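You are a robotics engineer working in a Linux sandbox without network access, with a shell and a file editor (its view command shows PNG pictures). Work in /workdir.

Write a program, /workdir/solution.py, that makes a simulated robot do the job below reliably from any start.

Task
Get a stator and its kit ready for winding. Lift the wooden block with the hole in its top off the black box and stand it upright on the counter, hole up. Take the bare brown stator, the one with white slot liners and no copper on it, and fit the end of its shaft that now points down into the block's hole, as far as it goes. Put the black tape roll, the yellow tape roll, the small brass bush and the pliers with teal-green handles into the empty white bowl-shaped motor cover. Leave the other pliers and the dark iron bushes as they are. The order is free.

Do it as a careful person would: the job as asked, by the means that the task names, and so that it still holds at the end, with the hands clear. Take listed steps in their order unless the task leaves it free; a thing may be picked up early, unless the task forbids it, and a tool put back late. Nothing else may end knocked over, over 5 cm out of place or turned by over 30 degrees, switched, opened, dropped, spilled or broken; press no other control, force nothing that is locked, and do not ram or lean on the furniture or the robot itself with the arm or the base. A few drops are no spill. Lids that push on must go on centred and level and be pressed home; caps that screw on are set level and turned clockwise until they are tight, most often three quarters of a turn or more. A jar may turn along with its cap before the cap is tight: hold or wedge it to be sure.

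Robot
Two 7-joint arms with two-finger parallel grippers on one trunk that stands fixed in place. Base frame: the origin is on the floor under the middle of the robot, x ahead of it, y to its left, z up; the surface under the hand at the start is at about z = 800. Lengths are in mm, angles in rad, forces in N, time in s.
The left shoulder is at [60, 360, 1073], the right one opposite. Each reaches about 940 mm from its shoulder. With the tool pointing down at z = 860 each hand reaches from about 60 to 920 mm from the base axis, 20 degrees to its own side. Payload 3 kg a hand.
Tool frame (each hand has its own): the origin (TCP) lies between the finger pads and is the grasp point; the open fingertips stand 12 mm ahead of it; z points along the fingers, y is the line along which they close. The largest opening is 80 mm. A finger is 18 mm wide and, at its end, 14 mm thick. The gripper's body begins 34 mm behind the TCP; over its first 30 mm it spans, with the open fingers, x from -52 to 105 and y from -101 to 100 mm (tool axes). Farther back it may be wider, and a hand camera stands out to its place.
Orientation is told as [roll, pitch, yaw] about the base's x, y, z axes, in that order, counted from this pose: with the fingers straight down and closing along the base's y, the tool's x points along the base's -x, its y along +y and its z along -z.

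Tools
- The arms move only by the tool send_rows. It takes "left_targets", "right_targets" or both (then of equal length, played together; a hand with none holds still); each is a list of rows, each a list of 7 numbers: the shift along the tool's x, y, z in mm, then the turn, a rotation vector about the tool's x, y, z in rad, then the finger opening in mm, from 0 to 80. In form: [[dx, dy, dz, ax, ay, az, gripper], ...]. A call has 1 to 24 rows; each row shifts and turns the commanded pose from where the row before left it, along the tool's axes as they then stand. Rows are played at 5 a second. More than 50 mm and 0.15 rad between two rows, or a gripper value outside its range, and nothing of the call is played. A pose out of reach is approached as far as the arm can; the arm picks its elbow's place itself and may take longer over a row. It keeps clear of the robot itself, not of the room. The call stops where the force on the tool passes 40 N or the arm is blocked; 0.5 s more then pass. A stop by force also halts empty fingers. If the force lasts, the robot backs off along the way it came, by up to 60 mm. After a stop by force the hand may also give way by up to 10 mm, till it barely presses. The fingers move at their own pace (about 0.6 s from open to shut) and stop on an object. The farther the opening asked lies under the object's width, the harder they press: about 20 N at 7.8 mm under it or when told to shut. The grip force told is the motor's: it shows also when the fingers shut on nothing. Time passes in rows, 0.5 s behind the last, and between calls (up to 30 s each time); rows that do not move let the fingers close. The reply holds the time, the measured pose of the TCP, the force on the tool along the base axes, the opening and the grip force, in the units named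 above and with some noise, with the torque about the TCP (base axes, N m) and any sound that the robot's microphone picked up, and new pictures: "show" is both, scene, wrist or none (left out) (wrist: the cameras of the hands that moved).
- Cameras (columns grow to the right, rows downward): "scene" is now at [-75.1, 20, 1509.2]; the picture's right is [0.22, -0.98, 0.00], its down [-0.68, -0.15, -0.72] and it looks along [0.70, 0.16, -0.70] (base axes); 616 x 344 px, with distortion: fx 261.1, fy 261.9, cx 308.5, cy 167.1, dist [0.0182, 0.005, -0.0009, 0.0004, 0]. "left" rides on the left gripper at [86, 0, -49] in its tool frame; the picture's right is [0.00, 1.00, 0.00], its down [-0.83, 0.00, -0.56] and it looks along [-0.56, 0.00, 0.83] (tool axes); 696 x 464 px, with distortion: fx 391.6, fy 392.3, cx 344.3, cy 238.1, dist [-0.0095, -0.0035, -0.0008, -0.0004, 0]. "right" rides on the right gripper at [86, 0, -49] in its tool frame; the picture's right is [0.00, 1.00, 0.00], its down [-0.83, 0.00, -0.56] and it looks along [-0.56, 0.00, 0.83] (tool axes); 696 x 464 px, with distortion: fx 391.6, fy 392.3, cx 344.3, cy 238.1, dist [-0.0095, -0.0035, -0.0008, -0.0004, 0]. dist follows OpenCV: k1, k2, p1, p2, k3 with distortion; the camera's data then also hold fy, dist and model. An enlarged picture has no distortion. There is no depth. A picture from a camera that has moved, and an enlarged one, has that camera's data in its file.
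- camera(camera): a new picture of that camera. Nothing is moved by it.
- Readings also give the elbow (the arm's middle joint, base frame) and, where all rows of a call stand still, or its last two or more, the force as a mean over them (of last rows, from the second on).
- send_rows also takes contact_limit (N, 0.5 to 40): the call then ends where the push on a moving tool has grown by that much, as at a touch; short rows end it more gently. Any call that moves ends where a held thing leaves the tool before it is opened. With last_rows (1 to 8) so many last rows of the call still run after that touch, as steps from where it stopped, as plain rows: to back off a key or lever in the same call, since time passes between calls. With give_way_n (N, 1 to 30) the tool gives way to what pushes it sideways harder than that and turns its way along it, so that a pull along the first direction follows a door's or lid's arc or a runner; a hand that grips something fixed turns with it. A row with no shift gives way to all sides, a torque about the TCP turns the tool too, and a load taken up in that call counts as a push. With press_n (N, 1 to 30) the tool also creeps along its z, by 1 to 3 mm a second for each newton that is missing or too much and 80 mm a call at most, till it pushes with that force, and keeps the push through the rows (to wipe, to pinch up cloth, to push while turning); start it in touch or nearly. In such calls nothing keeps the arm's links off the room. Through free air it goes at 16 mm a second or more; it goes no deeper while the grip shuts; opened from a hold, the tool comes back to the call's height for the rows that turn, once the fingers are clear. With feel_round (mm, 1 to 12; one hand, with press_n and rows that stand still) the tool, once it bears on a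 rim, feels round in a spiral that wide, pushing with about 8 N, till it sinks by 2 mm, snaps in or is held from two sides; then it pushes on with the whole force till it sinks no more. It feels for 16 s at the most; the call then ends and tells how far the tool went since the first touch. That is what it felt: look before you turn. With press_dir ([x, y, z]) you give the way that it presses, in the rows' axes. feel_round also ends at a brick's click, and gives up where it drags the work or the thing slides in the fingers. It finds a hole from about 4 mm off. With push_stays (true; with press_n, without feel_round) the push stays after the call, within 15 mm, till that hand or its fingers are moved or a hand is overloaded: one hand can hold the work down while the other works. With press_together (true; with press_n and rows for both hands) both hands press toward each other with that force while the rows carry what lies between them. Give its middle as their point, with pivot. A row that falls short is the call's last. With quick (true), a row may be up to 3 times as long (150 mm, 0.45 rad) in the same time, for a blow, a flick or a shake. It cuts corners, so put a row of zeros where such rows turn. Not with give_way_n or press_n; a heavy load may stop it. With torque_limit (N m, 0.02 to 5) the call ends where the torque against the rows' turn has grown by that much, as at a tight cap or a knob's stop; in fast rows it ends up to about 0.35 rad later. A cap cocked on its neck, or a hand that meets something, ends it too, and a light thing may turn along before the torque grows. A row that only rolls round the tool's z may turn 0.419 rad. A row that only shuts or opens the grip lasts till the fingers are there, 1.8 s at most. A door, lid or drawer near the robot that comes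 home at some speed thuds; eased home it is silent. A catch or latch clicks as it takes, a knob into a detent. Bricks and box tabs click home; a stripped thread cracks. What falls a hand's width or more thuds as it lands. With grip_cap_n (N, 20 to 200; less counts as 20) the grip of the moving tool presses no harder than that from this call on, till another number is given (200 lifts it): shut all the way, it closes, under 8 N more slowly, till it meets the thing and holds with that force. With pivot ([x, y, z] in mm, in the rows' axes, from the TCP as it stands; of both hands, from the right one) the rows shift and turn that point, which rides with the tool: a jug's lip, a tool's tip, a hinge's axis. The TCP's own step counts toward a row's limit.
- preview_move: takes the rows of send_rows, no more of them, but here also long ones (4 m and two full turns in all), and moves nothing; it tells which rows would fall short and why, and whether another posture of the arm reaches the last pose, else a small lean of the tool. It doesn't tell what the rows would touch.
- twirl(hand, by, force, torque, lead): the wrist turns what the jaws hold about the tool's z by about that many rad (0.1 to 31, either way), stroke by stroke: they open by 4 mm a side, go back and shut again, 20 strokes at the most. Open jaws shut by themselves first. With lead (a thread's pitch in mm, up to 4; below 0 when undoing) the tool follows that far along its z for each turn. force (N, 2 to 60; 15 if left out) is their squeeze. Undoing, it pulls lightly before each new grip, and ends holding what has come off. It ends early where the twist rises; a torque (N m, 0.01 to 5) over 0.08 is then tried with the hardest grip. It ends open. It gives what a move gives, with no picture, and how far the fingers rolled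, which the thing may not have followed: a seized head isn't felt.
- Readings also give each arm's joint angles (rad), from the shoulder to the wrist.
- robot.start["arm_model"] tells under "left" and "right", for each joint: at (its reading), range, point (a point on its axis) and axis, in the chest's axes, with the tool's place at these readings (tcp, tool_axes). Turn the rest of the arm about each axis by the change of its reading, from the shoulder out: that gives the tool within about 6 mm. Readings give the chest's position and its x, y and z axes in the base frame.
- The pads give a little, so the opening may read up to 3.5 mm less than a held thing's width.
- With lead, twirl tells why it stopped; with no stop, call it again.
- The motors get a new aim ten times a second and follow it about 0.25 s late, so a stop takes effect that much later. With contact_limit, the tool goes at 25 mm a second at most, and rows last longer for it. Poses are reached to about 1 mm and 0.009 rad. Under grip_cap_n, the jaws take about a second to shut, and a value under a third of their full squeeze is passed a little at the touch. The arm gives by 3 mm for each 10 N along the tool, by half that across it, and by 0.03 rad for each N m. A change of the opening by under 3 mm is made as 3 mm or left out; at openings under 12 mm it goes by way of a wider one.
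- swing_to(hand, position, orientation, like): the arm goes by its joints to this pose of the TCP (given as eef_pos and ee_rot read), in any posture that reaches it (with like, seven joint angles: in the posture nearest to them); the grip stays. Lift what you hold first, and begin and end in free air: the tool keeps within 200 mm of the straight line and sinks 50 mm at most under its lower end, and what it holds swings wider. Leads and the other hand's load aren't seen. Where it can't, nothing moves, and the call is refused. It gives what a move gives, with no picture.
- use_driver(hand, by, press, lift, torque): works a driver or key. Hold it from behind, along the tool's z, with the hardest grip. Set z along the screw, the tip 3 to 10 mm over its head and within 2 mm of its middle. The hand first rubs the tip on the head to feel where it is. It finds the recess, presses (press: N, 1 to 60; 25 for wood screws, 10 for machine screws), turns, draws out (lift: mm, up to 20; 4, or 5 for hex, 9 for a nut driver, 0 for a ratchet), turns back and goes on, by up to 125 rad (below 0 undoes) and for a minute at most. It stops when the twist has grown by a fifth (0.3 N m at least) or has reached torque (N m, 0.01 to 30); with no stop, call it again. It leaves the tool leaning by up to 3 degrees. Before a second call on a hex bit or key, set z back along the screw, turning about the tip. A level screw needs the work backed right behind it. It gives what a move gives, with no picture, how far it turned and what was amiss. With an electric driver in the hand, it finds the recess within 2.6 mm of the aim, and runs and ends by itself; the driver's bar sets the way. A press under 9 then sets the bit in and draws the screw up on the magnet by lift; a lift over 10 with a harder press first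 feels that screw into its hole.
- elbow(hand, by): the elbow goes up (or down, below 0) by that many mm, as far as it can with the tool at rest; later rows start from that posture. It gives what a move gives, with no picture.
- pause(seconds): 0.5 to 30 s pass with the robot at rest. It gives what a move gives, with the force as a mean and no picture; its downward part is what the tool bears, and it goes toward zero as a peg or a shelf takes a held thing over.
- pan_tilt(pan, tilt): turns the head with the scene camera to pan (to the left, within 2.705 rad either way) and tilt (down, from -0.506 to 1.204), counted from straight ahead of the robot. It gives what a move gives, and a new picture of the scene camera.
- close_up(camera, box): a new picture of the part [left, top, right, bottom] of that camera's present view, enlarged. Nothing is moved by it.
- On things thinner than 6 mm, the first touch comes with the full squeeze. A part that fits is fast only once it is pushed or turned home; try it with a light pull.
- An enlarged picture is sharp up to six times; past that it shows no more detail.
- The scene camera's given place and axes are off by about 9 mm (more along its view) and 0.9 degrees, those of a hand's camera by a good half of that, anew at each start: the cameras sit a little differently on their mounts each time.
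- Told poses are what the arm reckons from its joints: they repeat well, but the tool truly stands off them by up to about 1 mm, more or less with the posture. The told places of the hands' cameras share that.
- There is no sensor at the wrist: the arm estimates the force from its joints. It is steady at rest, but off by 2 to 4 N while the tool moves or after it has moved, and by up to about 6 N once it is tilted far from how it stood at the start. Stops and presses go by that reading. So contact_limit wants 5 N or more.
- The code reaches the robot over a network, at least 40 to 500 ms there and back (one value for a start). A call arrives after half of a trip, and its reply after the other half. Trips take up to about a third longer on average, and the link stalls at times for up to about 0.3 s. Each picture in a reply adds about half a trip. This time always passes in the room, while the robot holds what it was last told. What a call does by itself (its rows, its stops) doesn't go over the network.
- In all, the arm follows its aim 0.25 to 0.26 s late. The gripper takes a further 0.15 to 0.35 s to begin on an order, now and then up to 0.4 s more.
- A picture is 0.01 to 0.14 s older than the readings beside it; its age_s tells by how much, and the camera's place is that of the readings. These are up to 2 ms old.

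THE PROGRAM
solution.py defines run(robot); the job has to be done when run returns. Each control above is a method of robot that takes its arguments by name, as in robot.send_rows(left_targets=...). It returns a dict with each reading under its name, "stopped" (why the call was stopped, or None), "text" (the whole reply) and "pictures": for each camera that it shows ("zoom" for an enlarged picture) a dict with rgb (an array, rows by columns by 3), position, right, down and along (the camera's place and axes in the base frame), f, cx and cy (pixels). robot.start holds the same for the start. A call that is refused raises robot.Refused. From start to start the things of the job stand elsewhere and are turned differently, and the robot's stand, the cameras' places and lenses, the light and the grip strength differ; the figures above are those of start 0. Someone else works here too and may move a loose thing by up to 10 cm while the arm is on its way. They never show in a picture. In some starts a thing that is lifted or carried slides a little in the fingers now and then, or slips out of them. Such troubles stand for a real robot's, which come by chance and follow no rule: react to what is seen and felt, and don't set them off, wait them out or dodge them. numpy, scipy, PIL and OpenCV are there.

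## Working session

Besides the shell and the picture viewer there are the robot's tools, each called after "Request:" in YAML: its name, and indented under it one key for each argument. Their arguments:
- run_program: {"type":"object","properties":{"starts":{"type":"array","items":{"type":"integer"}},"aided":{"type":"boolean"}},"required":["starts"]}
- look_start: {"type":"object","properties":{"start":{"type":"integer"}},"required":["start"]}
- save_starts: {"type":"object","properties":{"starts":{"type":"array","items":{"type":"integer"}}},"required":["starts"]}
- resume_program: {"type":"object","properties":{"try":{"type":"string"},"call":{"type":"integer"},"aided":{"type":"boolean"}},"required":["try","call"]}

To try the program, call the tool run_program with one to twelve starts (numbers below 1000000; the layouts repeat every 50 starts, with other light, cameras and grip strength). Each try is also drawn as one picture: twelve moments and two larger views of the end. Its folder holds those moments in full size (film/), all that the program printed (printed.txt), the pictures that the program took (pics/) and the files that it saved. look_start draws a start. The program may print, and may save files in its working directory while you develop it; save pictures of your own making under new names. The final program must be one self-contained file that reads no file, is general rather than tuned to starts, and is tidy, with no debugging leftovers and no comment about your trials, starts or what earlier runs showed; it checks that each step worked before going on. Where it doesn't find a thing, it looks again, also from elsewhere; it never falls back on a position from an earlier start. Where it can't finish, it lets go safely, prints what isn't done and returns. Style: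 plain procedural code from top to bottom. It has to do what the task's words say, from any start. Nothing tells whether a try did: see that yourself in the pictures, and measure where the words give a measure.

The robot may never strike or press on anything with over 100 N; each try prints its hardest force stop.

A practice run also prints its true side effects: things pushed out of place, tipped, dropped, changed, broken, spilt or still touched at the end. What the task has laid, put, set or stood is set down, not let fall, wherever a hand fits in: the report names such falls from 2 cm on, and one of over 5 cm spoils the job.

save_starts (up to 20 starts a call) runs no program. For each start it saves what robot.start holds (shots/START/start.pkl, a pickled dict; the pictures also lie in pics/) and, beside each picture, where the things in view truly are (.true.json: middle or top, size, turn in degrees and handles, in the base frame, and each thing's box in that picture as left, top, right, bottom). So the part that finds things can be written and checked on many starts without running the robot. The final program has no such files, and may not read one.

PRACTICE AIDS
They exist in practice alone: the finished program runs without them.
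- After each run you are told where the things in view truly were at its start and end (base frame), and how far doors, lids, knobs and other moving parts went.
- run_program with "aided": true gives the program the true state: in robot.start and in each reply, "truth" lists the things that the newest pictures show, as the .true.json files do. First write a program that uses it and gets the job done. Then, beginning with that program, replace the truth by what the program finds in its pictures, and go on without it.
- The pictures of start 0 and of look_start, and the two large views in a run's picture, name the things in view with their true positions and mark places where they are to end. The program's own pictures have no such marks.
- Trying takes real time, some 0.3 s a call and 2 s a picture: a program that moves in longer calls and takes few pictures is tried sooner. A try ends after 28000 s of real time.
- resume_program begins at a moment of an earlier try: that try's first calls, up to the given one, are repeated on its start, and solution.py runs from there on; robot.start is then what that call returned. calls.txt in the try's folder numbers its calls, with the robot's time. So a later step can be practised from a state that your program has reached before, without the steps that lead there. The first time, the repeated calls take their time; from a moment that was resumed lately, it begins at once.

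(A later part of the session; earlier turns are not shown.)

```bash
cd /workdir && sed -n 1,480p solution.py
```

```text
"""Stand the block on the counter, seat the bare stator in it and put the kit into the white cover."""
import itertools

import cv2
import numpy as np
from scipy import ndimage
from scipy.optimize import least_squares, minimize
from scipy.spatial.transform import Rotation

COUNTER = 800.0
UP = np.array([0.0, 0.0, 1.0])
FINGERS_DOWN = np.diag([-1.0, 1.0, -1.0])
SIDE = {"left": 1, "right": -1}
OTHER = {"left": "right", "right": "left"}
SHOULDER = {hand: np.array([60.0, 360.0 * side, 1073.0]) for hand, side in SIDE.items()}
FINGERTIP = 12.0
CAMERA_PLACE = np.array([86.0, 0.0, -49.0])
CAMERA_SLANT = 0.595
PAD_CORNER = np.array([9.0, 49.0, 9.6])
WORK_AREA = ((200, -480), (1050, 760))
MAP_CELL, MAP_STEP, MAP_LEVELS = 2.5, 6.0, 32

BLOCK_HALF = np.array([80.0, 60.0, 50.0])
BOX_HEIGHT = 55.0
HOLE_RADIUS = 12.0
CORE_RADIUS, CORE_THICKNESS = 76.0, 20.5
SHAFT_ABOVE, SHAFT_BELOW = 84.5, 60.5
STATOR_LEAN = 0.54
# One side of a slot liner: distance from the shaft, and half its width there.
LINERS, LINER = 14, ((35.1, 1.0), (38.2, 2.8), (42.4, 3.7), (46.5, 4.6), (50.6, 5.5), (53.2, 3.5))
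# Rings: inner and outer radius of the top face, and its height over the counter.
RINGS = {"black tape": (16.5, 30.0, 18.0), "yellow tape": (11.7, 20.0, 18.0),
         "bush": (7.6, 13.0, 14.0), "cover": (61.0, 74.5, 63.0)}
BUSH_FLANGE = 16.0
# The middle line of a pliers' handle, from the widest place: x toward the nose, y across.
HANDLE_LINE = np.array([[-27, 19.2], [-12, 20.3], [0, 20.5], [10, 20.0], [20, 17.8], [32, 13.6], [43, 9.7]])
HANDLE_RADIUS, RIVET, NOSE = 5.8, 85.0, 125.0
PLIERS_ANGLES = ("yaw", "pitch", "roll", "spread")

KIT = ("yellow tape", "black tape", "bush", "pliers")
# How wide the fingers open to take each thing, and the least and most they read when they hold it.
GRIPS = {"yellow tape": (54, 36, 43), "black tape": (26, 10, 19), "bush": (46, 22, 34),
         "pliers": (22, 7, 16), "block": (58, 44, 54), "stator": (50, 12, 19)}
# Where each ring goes in the cover: its angle from the pliers' nose and its distance from the middle.
BERTHS = {"yellow tape": (-1.57, 24.0), "black tape": (1.57, 21.5), "bush": (-2.9, 31.0)}
LEAST_SCORE = {"cover": 0.13, "yellow tape": 0.2, "black tape": 0.2, "bush": 0.23,
               "pliers": 0.45, "block": 0.22, "stator": 0.14}
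# The views of a look round: hand, target (x from the counter's near edge, y), yaw and slant.
ROUND = (("right", 180, -120, -1.2, 0.45), ("right", 300, -200, 0.0, 0.25), ("right", 190, 90, 0.0, 0.05),
         ("right", 360, 30, 0.0, 0.55), ("right", 240, 100, 1.5, 0.5), ("right", 150, -60, 2.7, 0.4),
         ("left", 190, 400, 0.0, 0.1), ("left", 180, 380, 1.4, 0.45), ("left", 230, 170, 0.0, 0.05),
         ("left", 360, 270, 0.0, 0.55), ("left", 260, 150, -1.5, 0.5), ("left", 150, 260, -2.7, 0.4))

NOW = {}
OPENING = {}
MOUNT = {}
GAINS = {}
ROOM = {}
THINGS = {}
LAST_SEEN = {}
BLOCKED = []


# ---------------------------------------------------------------- moving the arms

def unit(vector):
    return np.asarray(vector, float) / np.linalg.norm(vector)


def heading(angle):
    return np.array([np.cos(angle), np.sin(angle), 0.0])


def bearing(vector):
    return float(np.arctan2(vector[1], vector[0]))


def wrapped(angle):
    return (angle + np.pi) % (2 * np.pi) - np.pi


def turn(rotation_vector):
    return Rotation.from_rotvec(rotation_vector).as_matrix()


def at_height(point, z):
    return np.array([point[0], point[1], z], float)


def apart(a, b):
    return float(np.hypot(a[0] - b[0], a[1] - b[1]))


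def attitude(yaw, pitch=0.0, roll=0.0):
    return Rotation.from_euler("xyz", [roll, pitch, yaw]).as_matrix()


def tool_axes(yaw, pitch=0.0, roll=0.0):
    return attitude(yaw, pitch, roll) @ FINGERS_DOWN


def lean_of(axis):
    """The rotation vector that takes the vertical to this axis."""
    hinge = np.cross(UP, axis)
    return hinge / max(np.linalg.norm(hinge), 1e-9) * np.arccos(np.clip(axis[2], -1, 1))


def tool_pose(hand):
    roll, pitch, yaw = NOW[hand + "_ee_rot"]
    return np.array(NOW[hand + "_eef_pos"], float), tool_axes(yaw, pitch, roll)


def note(reply):
    NOW.update(reply)
    return reply


def easy_yaw(hand, position):
    """The yaw at which the last joint stands in the middle of its range."""
    return bearing(position - SHOULDER[hand]) - SIDE[hand] * np.pi / 4


def coordinates(hand, position, axes):
    """A pose as x, y, z, lean about x, lean about y and a yaw within the last joint's range."""
    lean = lean_of(-axes[:, 2])
    middle = easy_yaw(hand, position)
    yaw = middle + wrapped(bearing(-(turn(-lean) @ axes)[:, 0]) - middle)
    return np.array([*position, lean[0], lean[1], yaw])


def stretch_of(hand, position, axes):
    """How far the wrist is from the shoulder in this pose."""
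    inward = SHOULDER[hand] - (position - 207 * axes[:, 2])
    return np.linalg.norm(inward - 88 * unit(inward - (inward @ axes[:, 2]) * axes[:, 2]))


def within_reach(hand, position, axes):
    """The pose, drawn as far toward the arm's easy range as it has to be."""
    for place in np.linspace(position, at_height(SHOULDER[hand] + [380, 0, 0], position[2]), 61):
        if 232 < stretch_of(hand, place, axes) < 703:
            break
    return place, axes


def strain(hand, position, axes):
    """Near 0 for an easy pose, rising toward the arm's length and the last joint's ends, infinite past them."""
    stretch = stretch_of(hand, position, axes)
    twist = abs(coordinates(hand, position, axes)[5] - easy_yaw(hand, position))
    if not (228 < stretch < 710 and twist < 2.68):
        return np.inf
    return 2 * ramp(stretch, 620, 710) ** 2 + ramp(stretch, 280, 228) + 0.1 * twist + ramp(twist, 2.3, 2.68)


def poses_between(hand, start, goal, step, swing):
    begin = coordinates(hand, *start)
    way = coordinates(hand, *goal) - begin
    count = int(max(np.linalg.norm(way[:3]) / step, np.linalg.norm(way[3:]) / swing) + 0.999)
    return [(c[:3], turn([c[3], c[4], 0]) @ tool_axes(c[5])) for c in np.linspace(begin, begin + way, count + 1)[1:]]


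def rows_through(hand, poses, step, swing):
    """Rows that take the tool from where it stands through the poses."""
    path = [tool_pose(hand)]
    for goal in poses:
        path += poses_between(hand, path[-1], goal, step, swing)
    return [[float(v) for v in (*(axes.T @ (new_position - position)),
                                *Rotation.from_matrix(axes.T @ new_axes).as_rotvec(), OPENING[hand])]
            for (position, axes), (new_position, new_axes) in zip(path, path[1:])]


def move(robot, hand, poses, step=40.0, swing=0.13, **options):
    """Move through the poses; returns why the arm stopped early, or None."""
    rows = rows_through(hand, poses, step, swing)
    for first in range(0, len(rows), 24):
        try:
            stop = note(robot.send_rows(**{hand + "_targets": rows[first:first + 24]}, **options))["stopped"]
        except robot.Refused as refusal:
            return f"refused: {refusal}"
        if stop:
            if "left the tool" in stop:
                set_fingers(robot, hand, 0)
            return stop
    return None


def shifted(pose, by):
    return pose[0] + by, pose[1]


def short_of(hand, pose):
    position, axes = tool_pose(hand)
    return np.linalg.norm(position - pose[0]) + 30 * Rotation.from_matrix(axes.T @ pose[1]).magnitude()


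def settle(robot, hand, pose):
    """Take out what a long move has left over; tells whether the tool is there."""
    for _ in range(3):
        if short_of(hand, pose) < 1.0 or short_of(hand, pose) > 25 or move(robot, hand, [pose]):
            break
    return short_of(hand, pose) < 3.0


def feel_to(robot, hand, pose, force):
    """Go slowly to the pose or till a touch, which has to repeat to count; returns the way that is left."""
    for _ in range(4):
        before = tool_pose(hand)
        stop = move(robot, hand, [pose], step=3.6, contact_limit=force)
        if not stop or "left the tool" in stop or short_of(hand, before) < 2.5:
            break
    return np.linalg.norm(tool_pose(hand)[0] - pose[0])


def set_fingers(robot, hand, opening):
    OPENING[hand] = float(min(opening, 80))
    note(robot.send_rows(**{hand + "_targets": [[0, 0, 0, 0, 0, 0, OPENING[hand]]] * 3}))
    return NOW[hand + "_finger_gap"]


def holds(hand):
    return OPENING[hand] == 0 and NOW[hand + "_finger_gap"] > 4


# ---------------------------------------------------------------- pictures

def camera_pose(view):
    mount = MOUNT[view["hand"]]
    return view["eye"] + view["axes"] @ mount[:3], view["axes"] @ turn(mount[3:])


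def project(view, points):
    eye, axes = camera_pose(view)
    seen = (points - eye) @ axes
    depth = np.maximum(seen[..., 2], 1.0)
    x, y = np.clip(seen[..., 0] / depth, -2, 2), np.clip(seen[..., 1] / depth, -2, 2)
    k1, k2, p1, p2 = view["dist"][:4]
    r = x * x + y * y
    bulge = 1 + k1 * r + k2 * r * r
    bent = np.stack([x * bulge + 2 * p1 * x * y + p2 * (r + 2 * x * x),
                     y * bulge + 2 * p2 * x * y + p1 * (r + 2 * y * y)], -1)
    return (bent * view["focal"] + view["centre"]).astype(np.float32)


def warp(view, layer, grid):
    """A layer of the view's picture as it falls on a grid of points."""
    return cv2.remap(layer, project(view, grid), None, cv2.INTER_LINEAR)


def level_grid(low, high, z, cell):
    x, y = np.meshgrid(np.arange(low[0], high[0], cell), np.arange(low[1], high[1], cell), indexing="ij")
    return np.stack([x, y, np.full(x.shape, z)], -1).astype(float)


def make_view(hand, picture, tool, opening):
    view = {"hand": hand, "tool": tool, "opening": opening, "rgb": np.asarray(picture["rgb"]),
            "eye": np.array(picture["position"], float),
            "axes": np.array([picture["right"], picture["down"], picture["along"]], float).T,
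            "focal": np.array([picture["f"], picture.get("fy", picture["f"])]),
            "centre": np.array([picture["cx"], picture["cy"]]),
            "dist": picture.get("dist", np.zeros(5))}
    view["room"] = past_fingers(view)
    view["log"] = np.log(cv2.GaussianBlur(true_colours(view), (0, 0), 0.7) + 8)
    return view


def true_colours(view):
    """The picture without the camera's colour cast, which its first picture shows on the grey fingers."""
    raw = view["rgb"].astype(np.float32)
    if view["hand"] not in GAINS:
        fingers = raw[cv2.erode(1 - view["room"], np.ones((25, 25))) > 0] + 1
        fingers = fingers[fingers.max(1) <= max(245, np.percentile(fingers.max(1), 10))]
        cast = np.median(fingers / fingers.mean(1, keepdims=True), 0)
        GAINS[view["hand"]] = cast.max() / cast
    rgb = raw * GAINS[view["hand"]]
    return np.where(raw > 250, rgb.max(2, keepdims=True), rgb)


def past_fingers(view):
    """1 where the picture shows the room, 0 where it shows the fingers."""
    position, axes = view["tool"]
    mask = np.ones(view["rgb"].shape[:2], np.float32)
    for side in (-1, 1):
        corners = np.array([[x, side * (view["opening"] / 2 + y), z] for x in (-11, 12)
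                            for y, z in ((-2, 11), (16, 11), (16, -7), (30, -25), (-2, -30))])
        for part in (corners[[0, 1, 4, 5, 6, 9, 2, 7]], corners[[2, 3, 4, 7, 8, 9]]):
            outline = cv2.convexHull(project(view, position + part @ axes.T))
            cv2.fillConvexPoly(mask, outline.astype(np.int32), 0)
    return mask


def finger_marks(views):
    """Where the outer front corner of each pad is seen, as directions in the camera's axes."""
    position, axes = views[0]["tool"]
    eye, camera_axes = camera_pose(views[0])
    y, z = np.meshgrid(np.arange(-8, 8.01, 0.1), np.arange(-8, 8.01, 0.1), indexing="ij")
    marks = []
    for side in (-1, 1):
        grid = position + ((PAD_CORNER + np.stack([0 * y, y, z], -1)) * [1, side, 1]) @ axes.T
        pixels = project(views[0], grid)
        strips = np.array([cv2.remap(v["rgb"].mean(2), pixels, None, cv2.INTER_CUBIC) for v in views])
        across = ndimage.gaussian_filter1d(strips[:, :, :40].mean((0, 2)), 4, order=1)
        i = 40 + np.argmax(across[40:-40])
        along = np.abs(ndimage.gaussian_filter1d(strips[:, i - 40:i + 30], 4, axis=2, order=1))
        j = 40 + np.argmax(np.sqrt(along).mean((0, 1))[40:-40])
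        marks.append(unit((grid[i, j] - eye) @ camera_axes))
    return np.array(marks)


def shared_features(views):
    """Pairs of views and, for each pair, the directions in which both see the same spot."""
    coarse = level_grid(*WORK_AREA, COUNTER + 20, 10.0)
    sift = cv2.SIFT_create(1500, contrastThreshold=0.02)
    features = []
    for view in views:
        shown = coarse[warp(view, view["room"], coarse) > 0]
        grid = level_grid(shown.min(0), shown.max(0), COUNTER + 20, 1.0)
        pixels = project(view, grid)
        rgb, room = (cv2.remap(view[layer], pixels, None, cv2.INTER_LINEAR) for layer in ("rgb", "room"))
        grey = cv2.cvtColor(rgb, cv2.COLOR_RGB2GRAY)
        mask = cv2.erode((room > 0.99).astype(np.uint8), np.ones((15, 15)))
        upright = {k.pt: cv2.KeyPoint(*k.pt, k.size, 0, k.response, k.octave)
                   for k in sift.detect(grey, mask) if k.size < 14}
        keys, looks = sift.compute(grey, list(upright.values()))
        spots = np.array([grid[0, 0] + [k.pt[1] - 0.25, k.pt[0] - 0.25, 0] for k in keys])
        features.append((spots, looks))
    pairs, directions = [], []
    for i, j in itertools.combinations(range(len(views)), 2):
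        (spots_i, looks_i), (spots_j, looks_j) = features[i], features[j]
        (eye_i, axes_i), (eye_j, axes_j) = camera_pose(views[i]), camera_pose(views[j])
        if min(len(spots_i), len(spots_j)) < 2 or np.linalg.norm(eye_i - eye_j) < 60:
            continue
        for best, second in cv2.BFMatcher().knnMatch(looks_i, looks_j, 2):
            a, b = spots_i[best.queryIdx], spots_j[best.trainIdx]
            if best.distance < 0.75 * second.distance and apart(a, b) < 150:
                pairs.append((i, j))
                directions.append((unit((a - eye_i) @ axes_i), unit((b - eye_j) @ axes_j)))
    return np.array(pairs, int).reshape(-1, 2), np.array(directions).reshape(-1, 2, 3)


def calibrate(views):
    """Find how each camera sits on its mount: rays to one spot must meet, and the pads lie where they do."""
    pairs, directions = shared_features(views)
    spread = np.array([3, 3, 3, 0.006, 0.006, 0.006])
    own = {hand: [view for view in views if view["hand"] == hand] for hand in SIDE}
    marks = {}

    def misses(x):
        MOUNT.update(zip(SIDE, x.reshape(2, 6) * spread))
        eyes, axes = map(np.array, zip(*[camera_pose(view) for view in views]))
        rays = np.einsum("mkab,mkb->mka", axes[pairs], directions)
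        normal = np.cross(rays[:, 0], rays[:, 1])
        gaps = np.sum(normal * (eyes[pairs[:, 1]] - eyes[pairs[:, 0]]), 1) / np.linalg.norm(normal, axis=1)
        parts = [gaps / np.sqrt(1 + (gaps / tolerance) ** 2), x]
        for hand, seen in marks.items():
            position, tool = own[hand][0]["tool"]
            eye, camera_axes = camera_pose(own[hand][0])
            corners = position + (PAD_CORNER * [[1, -1, 1], [1, 1, 1]]) @ tool.T
            parts.append(12 * np.cross((corners - eye) @ camera_axes, seen).ravel())
        return np.concatenate(parts)

    x = np.zeros(12)
    for tolerance in (8.0, 3.0, 1.5, 1.2):
        x = least_squares(misses, x, max_nfev=20).x
        misses(x)
        marks = {hand: finger_marks(own[hand]) for hand in SIDE if own[hand] and tolerance < 5}


# ---------------------------------------------------------------- finding the things

def ramp(value, zero, one):
    return np.clip((value - zero) / (one - zero), 0, 1)


def disc(radius):
    size = 2 * int(round(radius)) + 1
    return cv2.getStructuringElement(cv2.MORPH_ELLIPSE, (size, size))


def colour_match(view, name):
    """For each pixel, how well its colour suits the thing, from 0 to 1. Of the stator, that is its liners."""
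    r, g, b = cv2.split(view["log"])
    red, warm, light = r - g, g - b, g - np.percentile(g[::4, ::4], 60)
    if name == "counter":
        reddish = ramp(red - 0.9 * warm, 0.03, 0.07) * ramp(red, 0.1, 0.14) * ramp(red, 0.7, 0.6)
        usual = np.average(g, weights=reddish * (warm < 0.15) + 1e-4)
        return reddish * ramp(g - usual - 7 * np.maximum(warm - 0.1, 0), 0.4, 0.3)
    # Sunlight makes dark things warmer, and washes the colour out of light ones.
    sun, glare = ramp(light, -0.4, 0.3), 0.8 * ramp(np.exp(g), 230, 250)
    if name == "black tape":
        grey = ramp(abs(red - 0.05), 0.15, 0.09) * ramp(abs(warm - 0.02 - 0.07 * sun), 0.17, 0.11)
        return grey * ramp(light - 3 * np.maximum(red + warm - 0.15, 0), 0.2, -0.1)
    if name == "yellow tape":
        return np.maximum(ramp(warm, 0.3, 0.45) * ramp(abs(red - 0.04), 0.16, 0.1), glare)
    if name == "bush":
        return np.maximum(ramp(warm - red, 0.02, 0.1) * ramp(red, -0.05, 0.0), glare) * ramp(warm, 0.55, 0.42)
    if name == "cover":
        return ramp(abs(red + 0.02), 0.15, 0.1) * ramp(warm, 0.19, 0.13) * ramp(light, -0.1, 0.15)
    if name == "block":
        return np.maximum(ramp(red, 0.04, 0.1) * ramp(red - warm, 0.2, 0.12) * ramp(light, -0.6, -0.3), glare)
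    if name == "pliers":
        return ramp(red, -0.1, -0.4) * ramp(abs(warm - 0.075), 0.225, 0.125) * ramp(light, -1.2, -0.8)
    thin = cv2.morphologyEx(b, cv2.MORPH_TOPHAT, disc(10))
    return ramp(thin, 0.15, 0.9) * ramp(abs(red), 0.16, 0.07) * ramp(light, 0.0, 0.4)


def ring_points(radius, step):
    angles = np.linspace(0, 2 * np.pi, int(2 * np.pi * radius / step) + 1, endpoint=False)
    return radius * np.c_[np.cos(angles), np.sin(angles)], angles


def stencil(points, weights, cell):
    """A filter kernel that takes the weighted mean over the points."""
    half = int(np.abs(points).max() / cell) + 1
    kernel = np.zeros((2 * half + 1, 2 * half + 1), np.float32)
    np.add.at(kernel, tuple(np.rint(points / cell).astype(int).T + half), weights)
    return kernel / len(points)


def plan_view(views, name, grid):
    """Means over the views on a flat grid: colour match, edge direction (a doubled angle), brightness, sight."""
    cell = float(np.linalg.norm(grid[1, 0] - grid[0, 0]))
    total = np.zeros((5, *grid.shape[:2]), np.float32)
    for view in views:
        pixels = project(view, grid)
        layers = view["room"], colour_match(view, name), view["log"]
        room, colour, log = (cv2.remap(layer, pixels, None, cv2.INTER_LINEAR) for layer in layers)
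        room = cv2.erode(np.floor(room + 0.01), np.ones((5, 5)))
        dx, dy = np.gradient(cv2.GaussianBlur(log, (0, 0), 0.7), cell, axis=(0, 1))
        power = (dx * dx + dy * dy).sum(2)
        power = cv2.dilate(power, np.ones((5, 5))) / 2 + power / 2 + 0.002
        total += room * np.array([colour, (dx * dx - dy * dy).sum(2) / power,
                                  (2 * dx * dy).sum(2) / power, log[..., 1] - 4.5, room])
    return total / np.maximum(total[4], 1 + 0.08 * (len(views) - 1))


def outline_match(plan, points, normals, cell):
    return (cv2.filter2D(plan[1], -1, stencil(points, np.cos(2 * normals), cell), borderType=0)
            + cv2.filter2D(plan[2], -1, stencil(points, np.sin(2 * normals), cell), borderType=0))


def ring_mean(layer, radii, cell):
    points = np.vstack([ring_points(radius, cell / 2)[0] for radius in radii])
    return cv2.filter2D(layer, -1, stencil(points, 1.0, cell), borderType=0)


def peak(score, grid):
    index = np.unravel_index(np.argmax(score), score.shape)
    return float(score[index]), grid[index]


def best_of(found):
    return max(found, key=lambda thing: thing["score"])


def around(point, reach):
    return np.asarray(point[:2]) - reach, np.asarray(point[:2]) + reach


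def find_ring(views, name, area):
    """The cover, or a tape roll or the bush outside it, by the two circles and the colour of its top face."""
    inner, outer, height = RINGS[name]
    radii = (inner, outer, BUSH_FLANGE) if name == "bush" else (inner, outer)
    for cell in (1.5, 0.5):
        grid = level_grid(np.subtract(area[0], radii[-1]), np.add(area[1], radii[-1]), COUNTER + height, cell)
        plan = plan_view(views, name, grid)
        hole, *rims = (np.maximum(outline_match(plan, *ring_points(r, cell / 2), cell), 0) for r in radii)
        score = np.sqrt(np.max(rims, 0)) * ring_mean(plan[0], np.linspace(inner + 1.5, outer - 1.5, 3), cell)
        if name == "cover":
            # Its inner edge is white on white, and washes out where the picture is bright.
            hole += 0.3 * np.abs(ring_mean(np.float32(plan[3] > 1), (inner - 2,), cell))
            score /= np.maximum(ring_mean(plan[4], radii, cell), 0.6) ** 2
        elif "cover" in THINGS:
            score *= np.linalg.norm((grid - THINGS["cover"]["at"])[..., :2], axis=2) > RINGS["cover"][0]
        if name == "bush":
            score *= ramp(ring_mean(plan[3], (10,), cell) - ring_mean(plan[3], (2, 5), cell), 0.1, 0.5)
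        best, place = peak(cv2.GaussianBlur(score * np.sqrt(hole), (0, 0), 0.5 / cell), grid)
        area = around(place, 6)
    return {"score": best, "at": place}


def oblong(halves):
```

```bash
cd /workdir && sed -n 480,900p solution.py
```

```text
def oblong(halves):
    """Points along the edges of a rectangle and their normals, as complex numbers."""
    points, normals = [], []
    for quarter in range(4):
        out, along = np.roll(halves, quarter)
        for shift in np.arange(-along + 2, along - 2, 2.0):
            points.append((out + 1j * shift) * 1j ** quarter)
            normals.append(1j ** quarter)
    return np.array(points), np.array(normals)


def match_block(views, near, reach, lean, cells=(1.5, 0.5)):
    """The block by the dark hole and the outline of its top, in the plane through near that has this lean."""
    frame = turn(lean)
    for cell in cells:
        grid = near + level_grid(*around((0, 0), reach + 105), 0.0, cell) @ frame.T
        plan = plan_view(views, "block", grid)
        sight = np.maximum(ring_mean(plan[4], (20, 35, 50), cell), 0.4)
        wood = ring_mean(plan[0], (20, 35, 50), cell) / sight - 0.5 * ring_mean(plan[0], (4, 8), cell)
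        score = outline_match(plan, *ring_points(HOLE_RADIUS, cell / 2), cell) * np.maximum(wood, 0)
        (hole, near), reach = peak(cv2.GaussianBlur(score, (0, 0), 0.5 / cell), grid), 0.0
    points, normals = oblong(BLOCK_HALF[:2])
    spins = np.exp(1j * np.arange(0, np.pi, 0.012 * cell))[:, None]
    spots = (points * spins + (near - grid[0, 0]) @ frame @ [1, 1j, 0]) / cell
    edges, sight = (ndimage.map_coordinates(layer, [spots.real, spots.imag], order=1)
                    for layer in (ndimage.gaussian_filter(plan[1] + 1j * plan[2], 1.5), plan[4]))
    sides = (edges / (normals * spins) ** 2).real.mean(1) / np.maximum(sight.mean(1), 0.2)
    return {"score": np.sqrt(max(hole * sides.max(), 0)), "at": near, "axis": frame[:, 2],
            "yaw": np.angle(spins[np.argmax(sides), 0])}


def find_leaning_block(views, area):
    """The block where it leans on something: its hole as a dark spot in wood, then the best plane through that."""
    cell, spots = 2.0, []
    for top in COUNTER + 2 * BLOCK_HALF[2] + np.arange(0, BOX_HEIGHT + 10, 5):
        grid = level_grid(*area, top, cell)
        plan = plan_view(views, "block", grid)
        dark = ring_mean(plan[3], (16, 20), cell) - ring_mean(plan[3], (3, 6, 9), cell)
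        spots.append(peak(dark * ring_mean(plan[0], (20, 35), cell) ** 2, grid))
    hole = max(spots, key=lambda spot: spot[0])[1]

    def match(x, cells):
        return match_block(views, hole + 40 * x[2] * UP, 0.0, at_height(x, 0), cells)

    leans = [tilt * heading(way) for tilt in (0.25, 0.5, 0.75) for way in np.arange(12) * np.pi / 6]
    first = max(leans, key=lambda lean: match(lean, [cell])["score"])
    x = minimize(lambda x: -match(x, [1.0])["score"], first, method="Nelder-Mead",
                 options={"initial_simplex": first + 0.1 * np.eye(4, 3), "maxfev": 50}).x
    return match(x, [1.5, 0.5])


def find_toppled_block(views, area):
    """The block on its side, by the outline of the side that is up. Its top has fallen away from the box."""
    cell, matches = 2.0, []
    grid = level_grid(np.subtract(area[0], 90), np.add(area[1], 90), COUNTER + 2 * BLOCK_HALF[1], cell)
    plan = plan_view(views, "block", grid)
    wood = ring_mean(plan[0], (10, 25, 40), cell) / np.maximum(ring_mean(plan[4], (25, 60), cell), 0.6) ** 2
    points, normals = oblong(BLOCK_HALF[::2])
    for yaw in np.arange(0, np.pi, 0.025):
        spots = points * np.exp(1j * yaw)
        edges = outline_match(plan, np.c_[spots.real, spots.imag], np.angle(normals) + yaw, cell)
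        matches.append((*peak(0.6 * edges * wood, grid), yaw))
    score, top, yaw = max(matches, key=lambda match: match[0])
    axis = max((heading(yaw + side * np.pi / 2) for side in (-1, 1)), key=(top - THINGS["box"]["at"]).dot)
    return {"score": score, "at": top - BLOCK_HALF[1] * UP + BLOCK_HALF[2] * axis, "axis": axis, "yaw": yaw}


def find_block(views, name, area):
    """The block on the counter, on the box, leaning or on its side; "at" is the middle of its hole's mouth."""
    middle, reach = np.mean(area, 0), np.ptp(area, 0) / 2
    tops = COUNTER + 2 * BLOCK_HALF[2] + np.array([0, BOX_HEIGHT])
    found = [match_block(views, at_height(middle, top), reach, np.zeros(3)) for top in tops]
    if len(views) > 1 and best_of(found)["score"] < 1.6 * LEAST_SCORE[name]:
        found.append(find_leaning_block(views, area))
        if "box" in THINGS and best_of(found)["score"] < 1.2 * LEAST_SCORE[name]:
            found.append(find_toppled_block(views, area))
    return best_of(found)


def pixel_values(layer, pixels, outside=0.0):
    flat = pixels.reshape(-1, 2)
    return ndimage.map_coordinates(layer, flat.T[::-1], order=1, cval=outside).reshape(pixels.shape[:-1])


def handle_points(inset, spread, widen=0.0):
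    x = np.linspace(HANDLE_LINE[0, 0] + inset, HANDLE_LINE[-1, 0] - inset, 24)
    half = np.c_[x - RIVET, np.interp(x, *HANDLE_LINE.T) + widen, 0 * x] @ attitude(spread / 2) + [RIVET, 0, 0]
    half[:, 0] -= half[0, 0] - x[0]
    return np.vstack([half, half * [1, -1, 1]])


def fit_pliers(views, guess, trust):
    """Fit the handles into the teal patches; trust is how firmly the guess's height, tilt and spread are kept."""
    first = np.r_[guess["at"], [30 * guess[angle] for angle in PLIERS_ANGLES]]

    def middle_line(x):
        return x[:3] + handle_points(HANDLE_RADIUS - 2, x[6] / 30) @ attitude(*x[3:6] / 30).T

    shown = []
    for view in views:
        sight = pixel_values(view["room"], project(view, middle_line(first))) > 0.5
        if sight.mean() > 0.6:
            eye, axes = camera_pose(view)
            scale = (first[:3] - eye) @ axes[:, 2] / view["focal"][0]
            teal = (colour_match(view, "pliers") > 0.5).astype(np.uint8)
            teal = cv2.morphologyEx(teal, cv2.MORPH_CLOSE, disc(3 / scale))
            inside, outside = (cv2.distanceTransform(mask, cv2.DIST_L2, 0) for mask in (teal, 1 - teal))
            depth = np.clip((inside - outside) * scale, -20, 20)
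            shown.append((view, sight, cv2.GaussianBlur(depth, (0, 0), 1.5 / scale)))
    if not shown:
        return {"score": 0.0}

    def depths(x):
        line = middle_line(x)
        return [pixel_values(depth, project(view, line[sight])) for view, sight, depth in shown]

    def misfit(x):
        sunk = max(COUNTER + HANDLE_RADIUS - middle_line(x)[:, 2].min(), 0)
        misses = np.log1p((HANDLE_RADIUS + 1 - np.concatenate(depths(x))) ** 2 / 25).sum()
        return misses + trust * np.sum((x - first)[[2, 4, 5, 6]] ** 2) + 0.1 * sunk ** 2

    bounds = [(None, None)] * 4 + [(-21, 21), (-25, 25), (0, 18)]
    x = minimize(misfit, first, method="L-BFGS-B", bounds=bounds, options={"eps": 0.02, "maxiter": 40}).x
    return {"score": float(np.median([ramp(depth, 0, 5).mean() for depth in depths(x)])) ** 2, "at": x[:3],
            **dict(zip(PLIERS_ANGLES, x[3:] / 30))}


def find_pliers(views, name, area):
    """The teal pliers by the curves of their handles; "at" is midway between these at their widest."""
    cell, found = 2.0, [{"score": 0.0}]
    for spread, height in itertools.product((0.0, 0.25, 0.5), (12, 40, 70)):
        grid = level_grid(np.subtract(area[0], 60), np.add(area[1], 60), COUNTER + height, cell)
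        teal = plan_view(views, name, grid)[0]
        points = np.vstack([handle_points(0, spread, widen) for widen in (-3, 0, 3, -11, 11)])
        weights = np.repeat([1, 1, 1, -0.5, -0.5], len(points) // 5)
        matches = []
        for yaw in np.arange(-np.pi, np.pi, 0.13):
            kernel = stencil((points @ attitude(yaw).T)[:, :2], weights, cell)
            matches.append((*peak(cv2.filter2D(teal, -1, kernel, borderType=0), grid), yaw))
        match, place, yaw = max(matches, key=lambda m: m[0])
        for roll in (-0.2, 0.2) if match > 0.1 else ():
            guess = {"at": place, "yaw": yaw, "pitch": 0, "roll": roll, "spread": spread}
            found.append(fit_pliers(views, guess, 0.001))
        if best_of(found)["score"] > 0.85:
            break
    return best_of(found)


def liner_points(spin):
    outline = np.array([[r, side * w, 0] for r, w in LINER for side in (-1, 1)])
    return np.vstack([outline @ turn(UP * (spin + 2 * np.pi * i / LINERS)).T for i in range(LINERS)])


def fit_stator(views, places, leans):
    """Of these poses, take the one where the liners show their rhythm best, and refine it."""
    angles = np.linspace(0, 2 * np.pi, 4 * LINERS, endpoint=False)
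    circle = np.array([[heading(a) * r for r in (35, 42, 49)] for a in angles])
    spots = places[:, None, None, None] + np.array([circle @ turn(lean).T for lean in leans])
    blurred = [cv2.GaussianBlur(colour_match(view, "stator"), (0, 0), 1.2) for view in views]
    seen = sum(pixel_values(layer, project(view, spots)).mean(-1) for view, layer in zip(views, blurred))
    rhythm = seen @ np.exp(1j * LINERS * angles)
    i, j = np.unravel_index(np.argmax(np.abs(rhythm)), rhythm.shape)
    liners, gaps = (liner_points((np.angle(rhythm[i, j]) + shift) / LINERS) for shift in (0, np.pi))

    def whiteness(x, points):
        spots = places[i] + x[:3] + points @ (turn(x[3:] / 40) @ turn(leans[j])).T
        return np.array([pixel_values(layer, project(view, spots)).mean() for view, layer in zip(views, blurred)])

    x = minimize(lambda x: -100 * whiteness(x, liners).mean(), np.zeros(6), method="BFGS",
                 options={"eps": 0.02, "maxiter": 40}).x
    return {"score": float(np.max(whiteness(x, liners) - whiteness(x, gaps))), "at": places[i] + x[:3],
            "axis": turn(x[3:] / 40) @ turn(leans[j]) @ UP}


def upright_stator(views, near):
    """The stator where it hangs or stands about upright, the middle of its upper face at or under that point."""
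    places = [level_grid(*around(near, 13), near[2] + dz, 2.5).reshape(-1, 3) for dz in (4, -4, -12, -20)]
    return fit_stator(views, np.concatenate(places), [np.zeros(3)])


def find_stator(views, name, area):
    """The bare stator, on the counter or in the block; "at" is the middle of its upper face."""
    cell = 2.0
    grid = level_grid(np.subtract(area[0], 70), np.add(area[1], 70), COUNTER + 58, cell)
    white = plan_view(views, name, grid)[0]
    score = ring_mean(white, (34, 39, 44), cell) - 1.5 * ring_mean(white, (18, 62, 68), cell)
    leans = [heading(a) * STATOR_LEAN for a in np.arange(0, 2 * np.pi, np.pi / 12)] + [np.zeros(3)]
    found = [upright_stator(views, THINGS["block"]["at"] + (CORE_THICKNESS + 12) * UP)] if "block" in THINGS else []
    for _ in range(4):
        place = peak(score, grid)[1]
        score[np.linalg.norm(grid - place, axis=2) < 25] = -1
        found.append(fit_stator(views, level_grid(*around(place, 13), place[2], 2.5).reshape(-1, 3), leans))
    return best_of(found)


def if_sure(name, thing):
    return thing if thing["score"] > LEAST_SCORE[name] else None


def find(views, name, area):
    finder = {"block": find_block, "pliers": find_pliers, "stator": find_stator}.get(name, find_ring)
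    return if_sure(name, finder(views, name, area))


def find_again(view, name, thing):
    """The thing in one close picture, about where and as it was last found."""
    if name == "pliers":
        return if_sure(name, fit_pliers([view], thing, 0.3))
    if name == "block":
        return if_sure(name, match_block([view], thing["at"], 30.0, lean_of(thing["axis"])))
    if name == "stator":
        places = level_grid(*around(thing["at"], 8), thing["at"][2], 2.0).reshape(-1, 3)
        return if_sure(name, fit_stator([view], places, [lean_of(thing["axis"])]))
    return find([view], name, around(thing["at"], 30))


# ---------------------------------------------------------------- what stands in the way

def relief(name, thing, grow=0.0):
    """The height of one thing over the counter, on the map's grid."""
    offset = ROOM["grid"] - at_height(thing["at"], COUNTER)
    radius = np.linalg.norm(offset, axis=2)
    top = thing["at"][2] - COUNTER
    if name == "cover":
        return (radius < RINGS[name][1] + grow) * np.interp(radius, (48, 60), (18, top))
    if name in RINGS:
        return (radius < RINGS[name][1] + 2 + grow) * top
    if name == "stator":
        axis = thing["axis"]
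        rise = -(offset @ axis) / axis[2]
        along = np.clip(offset @ axis / (1 - axis[2] ** 2 + 1e-9), 0, SHAFT_ABOVE)
        shaft = np.linalg.norm(offset[..., :2] - along[..., None] * axis[:2], axis=2) < 10 + grow
        core = np.hypot(radius, rise) < CORE_RADIUS + grow + np.maximum(rise, 0) / 3
        return np.maximum(core * np.maximum(top + rise, 1), shaft * (top + SHAFT_ABOVE * axis[2] + 4))
    x, y, _ = np.moveaxis(offset @ turn(UP * thing["yaw"]), 2, 0)
    if name == "pliers":
        half_width = np.interp(x, (10, 60, NOSE), (26, 12, 5)) + grow
        return ((x > HANDLE_LINE[0, 0] - grow) & (x < NOSE + grow) & (np.abs(y) < half_width)) * (top + 8)
    overhang = BLOCK_HALF[1] * np.linalg.norm(thing.get("axis", UP)[:2])
    return (np.maximum(np.abs(x) - BLOCK_HALF[0], np.abs(y) - BLOCK_HALF[1]) < grow + overhang) * (top + overhang)


def map_room(views):
    """Map the bare counter and the height of the clutter on it."""
    grid = ROOM["grid"] = level_grid(*WORK_AREA, COUNTER, MAP_CELL)
    seen = np.array([warp(view, view["room"], grid) > 0.99 for view in views])
    wood = seen & [cv2.blur(warp(view, colour_match(view, "counter"), grid), (2, 2)) > 0.5 for view in views]
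    logs = np.ma.array([warp(view, view["log"], grid) for view in views], mask=np.repeat(~seen[..., None], 3, 3))
    logs -= np.ma.median((logs - np.ma.median(logs, 0)).reshape(len(views), -1, 3), 1)[:, None, None]
    offsets = np.abs(logs - np.ma.median(logs, 0)).max(3).filled(1)
    agree = np.array([cv2.blur(offset, (3, 3)) < 0.08 for offset in offsets])
    flat = ndimage.binary_opening(agree.sum(0) >= np.maximum(3, 0.5 * seen.sum(0)), np.ones((7, 7)))
    bare = wood.sum(0) >= np.maximum(2, 0.4 * seen.sum(0))
    extent = np.zeros(bare.shape, np.uint8)
    cells = np.argwhere(ndimage.binary_opening(bare, np.ones((25, 25))))[:, ::-1]
    if len(cells):
        cv2.fillConvexPoly(extent, cv2.convexHull(np.vstack([cells, cells + [0, len(grid)]]).astype(np.int32)), 1)
    inner = cv2.erode(extent, np.ones((7, 7)))

    # The air between a camera and ground that it sees is free; where only other things are seen is clutter.
    free, barred = np.zeros((2, MAP_LEVELS, *bare.shape), np.uint8)
    for view, sees, ground in zip(views, seen, (wood & (offsets < 0.2)) | (agree & flat)):
        eye = camera_pose(view)[0]
        foot = (eye[:2] - WORK_AREA[0]) / MAP_CELL
        sight = (sees.astype(np.uint8) + ndimage.binary_opening(ground, np.ones((3, 3)))) * inner
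        for level in range(MAP_LEVELS):
            k = (eye[2] - COUNTER) / (eye[2] - COUNTER - (level + 0.5) * MAP_STEP)
            spread = np.array([[k, 0, (1 - k) * foot[1]], [0, k, (1 - k) * foot[0]]])
            through = cv2.warpAffine(sight, spread, sight.shape[::-1], flags=cv2.INTER_NEAREST | cv2.WARP_INVERSE_MAP)
            free[level] += through == 2
            barred[level] += through == 1
    clutter = np.zeros(bare.shape)
    for level in range(MAP_LEVELS):
        borne = (clutter == level * MAP_STEP) | (level * MAP_STEP < 60)
        clutter[borne & (free[level] == 0) & (barred[level] >= 2)] = (level + 1) * MAP_STEP
    for name, thing in THINGS.items():
        under = relief(name, thing, 7.0) > 0
        clutter[under] = 0
        bare |= under & (name in KIT)
        if name == "box":
            clutter[(relief(name, thing, 25.0) > 0) & (clutter > BOX_HEIGHT)] = BOX_HEIGHT
    ROOM.update(bare=ndimage.binary_closing(bare, np.ones((3, 3))) & (extent > 0), clutter=clutter)


def heights(skip, margin):
    """The height of all but one thing over the counter, each grown by the margin."""
    top = np.max([ROOM["clutter"]] + [relief(name, thing) for name, thing in THINGS.items() if name != skip], 0)
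    top = cv2.dilate(top, disc(margin / MAP_CELL))
    return top + margin * (top > 0)


def sinking(points, top):
    """How far each point lies under the mapped surface."""
    cells = np.clip(np.rint((points[..., :2] - WORK_AREA[0]) / MAP_CELL).astype(int), 0, np.array(top.shape) - 1)
    return COUNTER + top[cells[..., 0], cells[..., 1]] - points[..., 2]


def box_points(x, y, z, step=9.0):
    axes = [np.linspace(low, high, int(abs(high - low) / step) + 2) for low, high in (x, y)]
    return np.array(list(itertools.product(*axes, z)), float)


def hand_points(opening):
    """Points on the fingers, the gripper's body, its camera and the wrist, in the tool's axes."""
    parts = [box_points((-26, 26), (-101, 101), (-34,)), box_points((-33, 33), (-103, 103), (-60, -100), 20),
             box_points((-52, -30), (-25, 25), (-39, -78)), box_points((70, 105), (-17, 17), (-34, -60)),
             box_points((33, 70), (-6, 6), (-58,)), box_points((-50, 50), (-50, 50), (-110, -160), 20)]
    for side in (-1, 1):
        near = side * opening / 2
        parts += [box_points((-9, 9), (near, near + side * 14), (FINGERTIP,), 5),
                  box_points((-11, 11), (near + side * 14, near + side * 26), (-22,), 6)]
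    return np.vstack(parts)


def crowding(pose, points, tops):
    """0 where the points have ample room in this pose; over 4 where they touch something."""
    spots = pose[0] + points @ pose[1].T
    depths = [ramp(sinking(spots, top), 0, 8) for top in tops]
    return sum(weight * (depth.max() + 10 * depth.mean()) for weight, depth in zip((6, 1.5, 0.5), depths))


def margins(skip):
    return [heights(skip, margin) for margin in (0.0, 5.0, 12.5)]


# ---------------------------------------------------------------- going about and looking

def travel(robot, hand, goal, load=None):
    """Go to the pose just high enough to clear everything; load holds a carried thing's points in the tool's axes."""
    park(robot, OTHER[hand])
    step = 40.0 if load is None else 28.0
    path = [tool_pose(hand)] + poses_between(hand, tool_pose(hand), goal, 0.8 * step, 0.125)
    z = np.array([position[2] for position, _ in path])
    if "clutter" in ROOM:
        points = hand_points(80) if load is None else np.vstack([hand_points(NOW[hand + "_finger_gap"]), load])
        top = np.maximum(heights(None, 12.5), 20)
        z += [max(sinking(position + points @ axes.T, top).max() + 5, 0) for position, axes in path]
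        z[:-1] = ndimage.maximum_filter1d(z, 3)[:-1]
        z = np.minimum(np.maximum.accumulate(z), np.maximum.accumulate(z[::-1])[::-1])
    easing = [shifted(path[0], rise * UP) for rise in (2, 6, 14) if load is not None and rise < z[0] - path[0][0][2]]
    path = [within_reach(hand, at_height(position, level), axes) for (position, axes), level in zip(path, z)]
    return move(robot, hand, easing + path + [goal], step) is None and short_of(hand, goal) < 25


def park(robot, hand):
    rest = np.array([400.0, 430.0 * SIDE[hand], COUNTER + 440]), tool_axes(0)
    if short_of(hand, rest) > 25:
        position, axes = tool_pose(hand)
        move(robot, hand, [within_reach(hand, at_height(position, max(position[2], COUNTER + 250)), axes), rest])


def look(robot, hand):
    picture = note(robot.camera(camera=hand))["pictures"][hand]
    return make_view(hand, picture, tool_pose(hand), NOW[hand + "_finger_gap"])


def view_pose(target, yaw, slant, height=440.0):
    """The pose from which a hand's camera looks down at the target."""
    axes = tool_axes(yaw, CAMERA_SLANT - slant)
    return at_height(target, COUNTER + height) - heading(yaw) * height * np.tan(slant) - axes @ CAMERA_PLACE, axes


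def look_at(robot, hand, target, yaw, slant):
    OPENING[hand] = 80.0
    travel(robot, hand, within_reach(hand, *view_pose(target, yaw, slant)))
    return look(robot, hand)


def look_from_three_sides(robot, target):
    hand = min(SIDE, key=lambda h: apart(SHOULDER[h], target) + 0.3 * apart(tool_pose(h)[0], target))
    return [look_at(robot, hand, target, yaw, slant) for yaw, slant in ((1.2, 0.4), (0.0, 0.25), (-1.2, 0.4))]


def look_round(robot, front):
    """Pictures of the whole counter from both hands; front is the x of its near edge."""
    return [look_at(robot, hand, (front + x, y), yaw, slant) for hand, x, y, yaw, slant in ROUND]


def survey(robot):
    """Calibrate the cameras, find the things and map the counter."""
    first = look_at(robot, "right", (520, -120), 0.0, 0.2)
    grid = level_grid(*WORK_AREA, COUNTER, MAP_CELL)
    wood = cv2.blur(warp(first, colour_match(first, "counter"), grid), (5, 5)) > 0.5
    wood = ndimage.binary_opening(wood, np.ones((15, 15)))
    ROOM["front"] = grid[np.argmax(wood.sum(1) > 0.5 * wood.sum(1).max()), 0, 0]
    views = [first] + look_round(robot, ROOM["front"])
    calibrate(views)
    for view in views:
        view["room"] = past_fingers(view)
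    for name in LEAST_SCORE:
        remember(name, find(views, name, WORK_AREA))
    map_room(views)


def remember(name, thing):
    THINGS.pop(name, None)
    if thing:
        THINGS[name] = thing
        LAST_SEEN[name] = thing["at"]
        if name == "block" and not on_counter(thing):
            THINGS.setdefault("box", {"at": at_height(thing["at"], COUNTER + BOX_HEIGHT), "yaw": thing["yaw"]})
    return thing


def on_counter(block):
    return block["at"][2] < COUNTER + 2 * BLOCK_HALF[2] + 8 and block["axis"][2] > 0.995


def locate(robot, name):
    """Where the thing is. If that isn't known, look near where it last was, from several sides, then all round."""
    if name not in THINGS:
        last = LAST_SEEN.pop(name, None)
        thing = last is not None and find(look_from_three_sides(robot, last), name, around(last, 220))
        thing = remember(name, thing or find(look_round(robot, ROOM["front"] + 60), name, WORK_AREA))
        if thing and last is not None:
            thing["unmoved"] = apart(thing["at"], last) < 4
    return THINGS.get(name)


def spot_with_load(robot, hand, name, poses, load):
    """Look for the thing past what the hand carries, from one pose after the other; returns the view that shows it."""
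```

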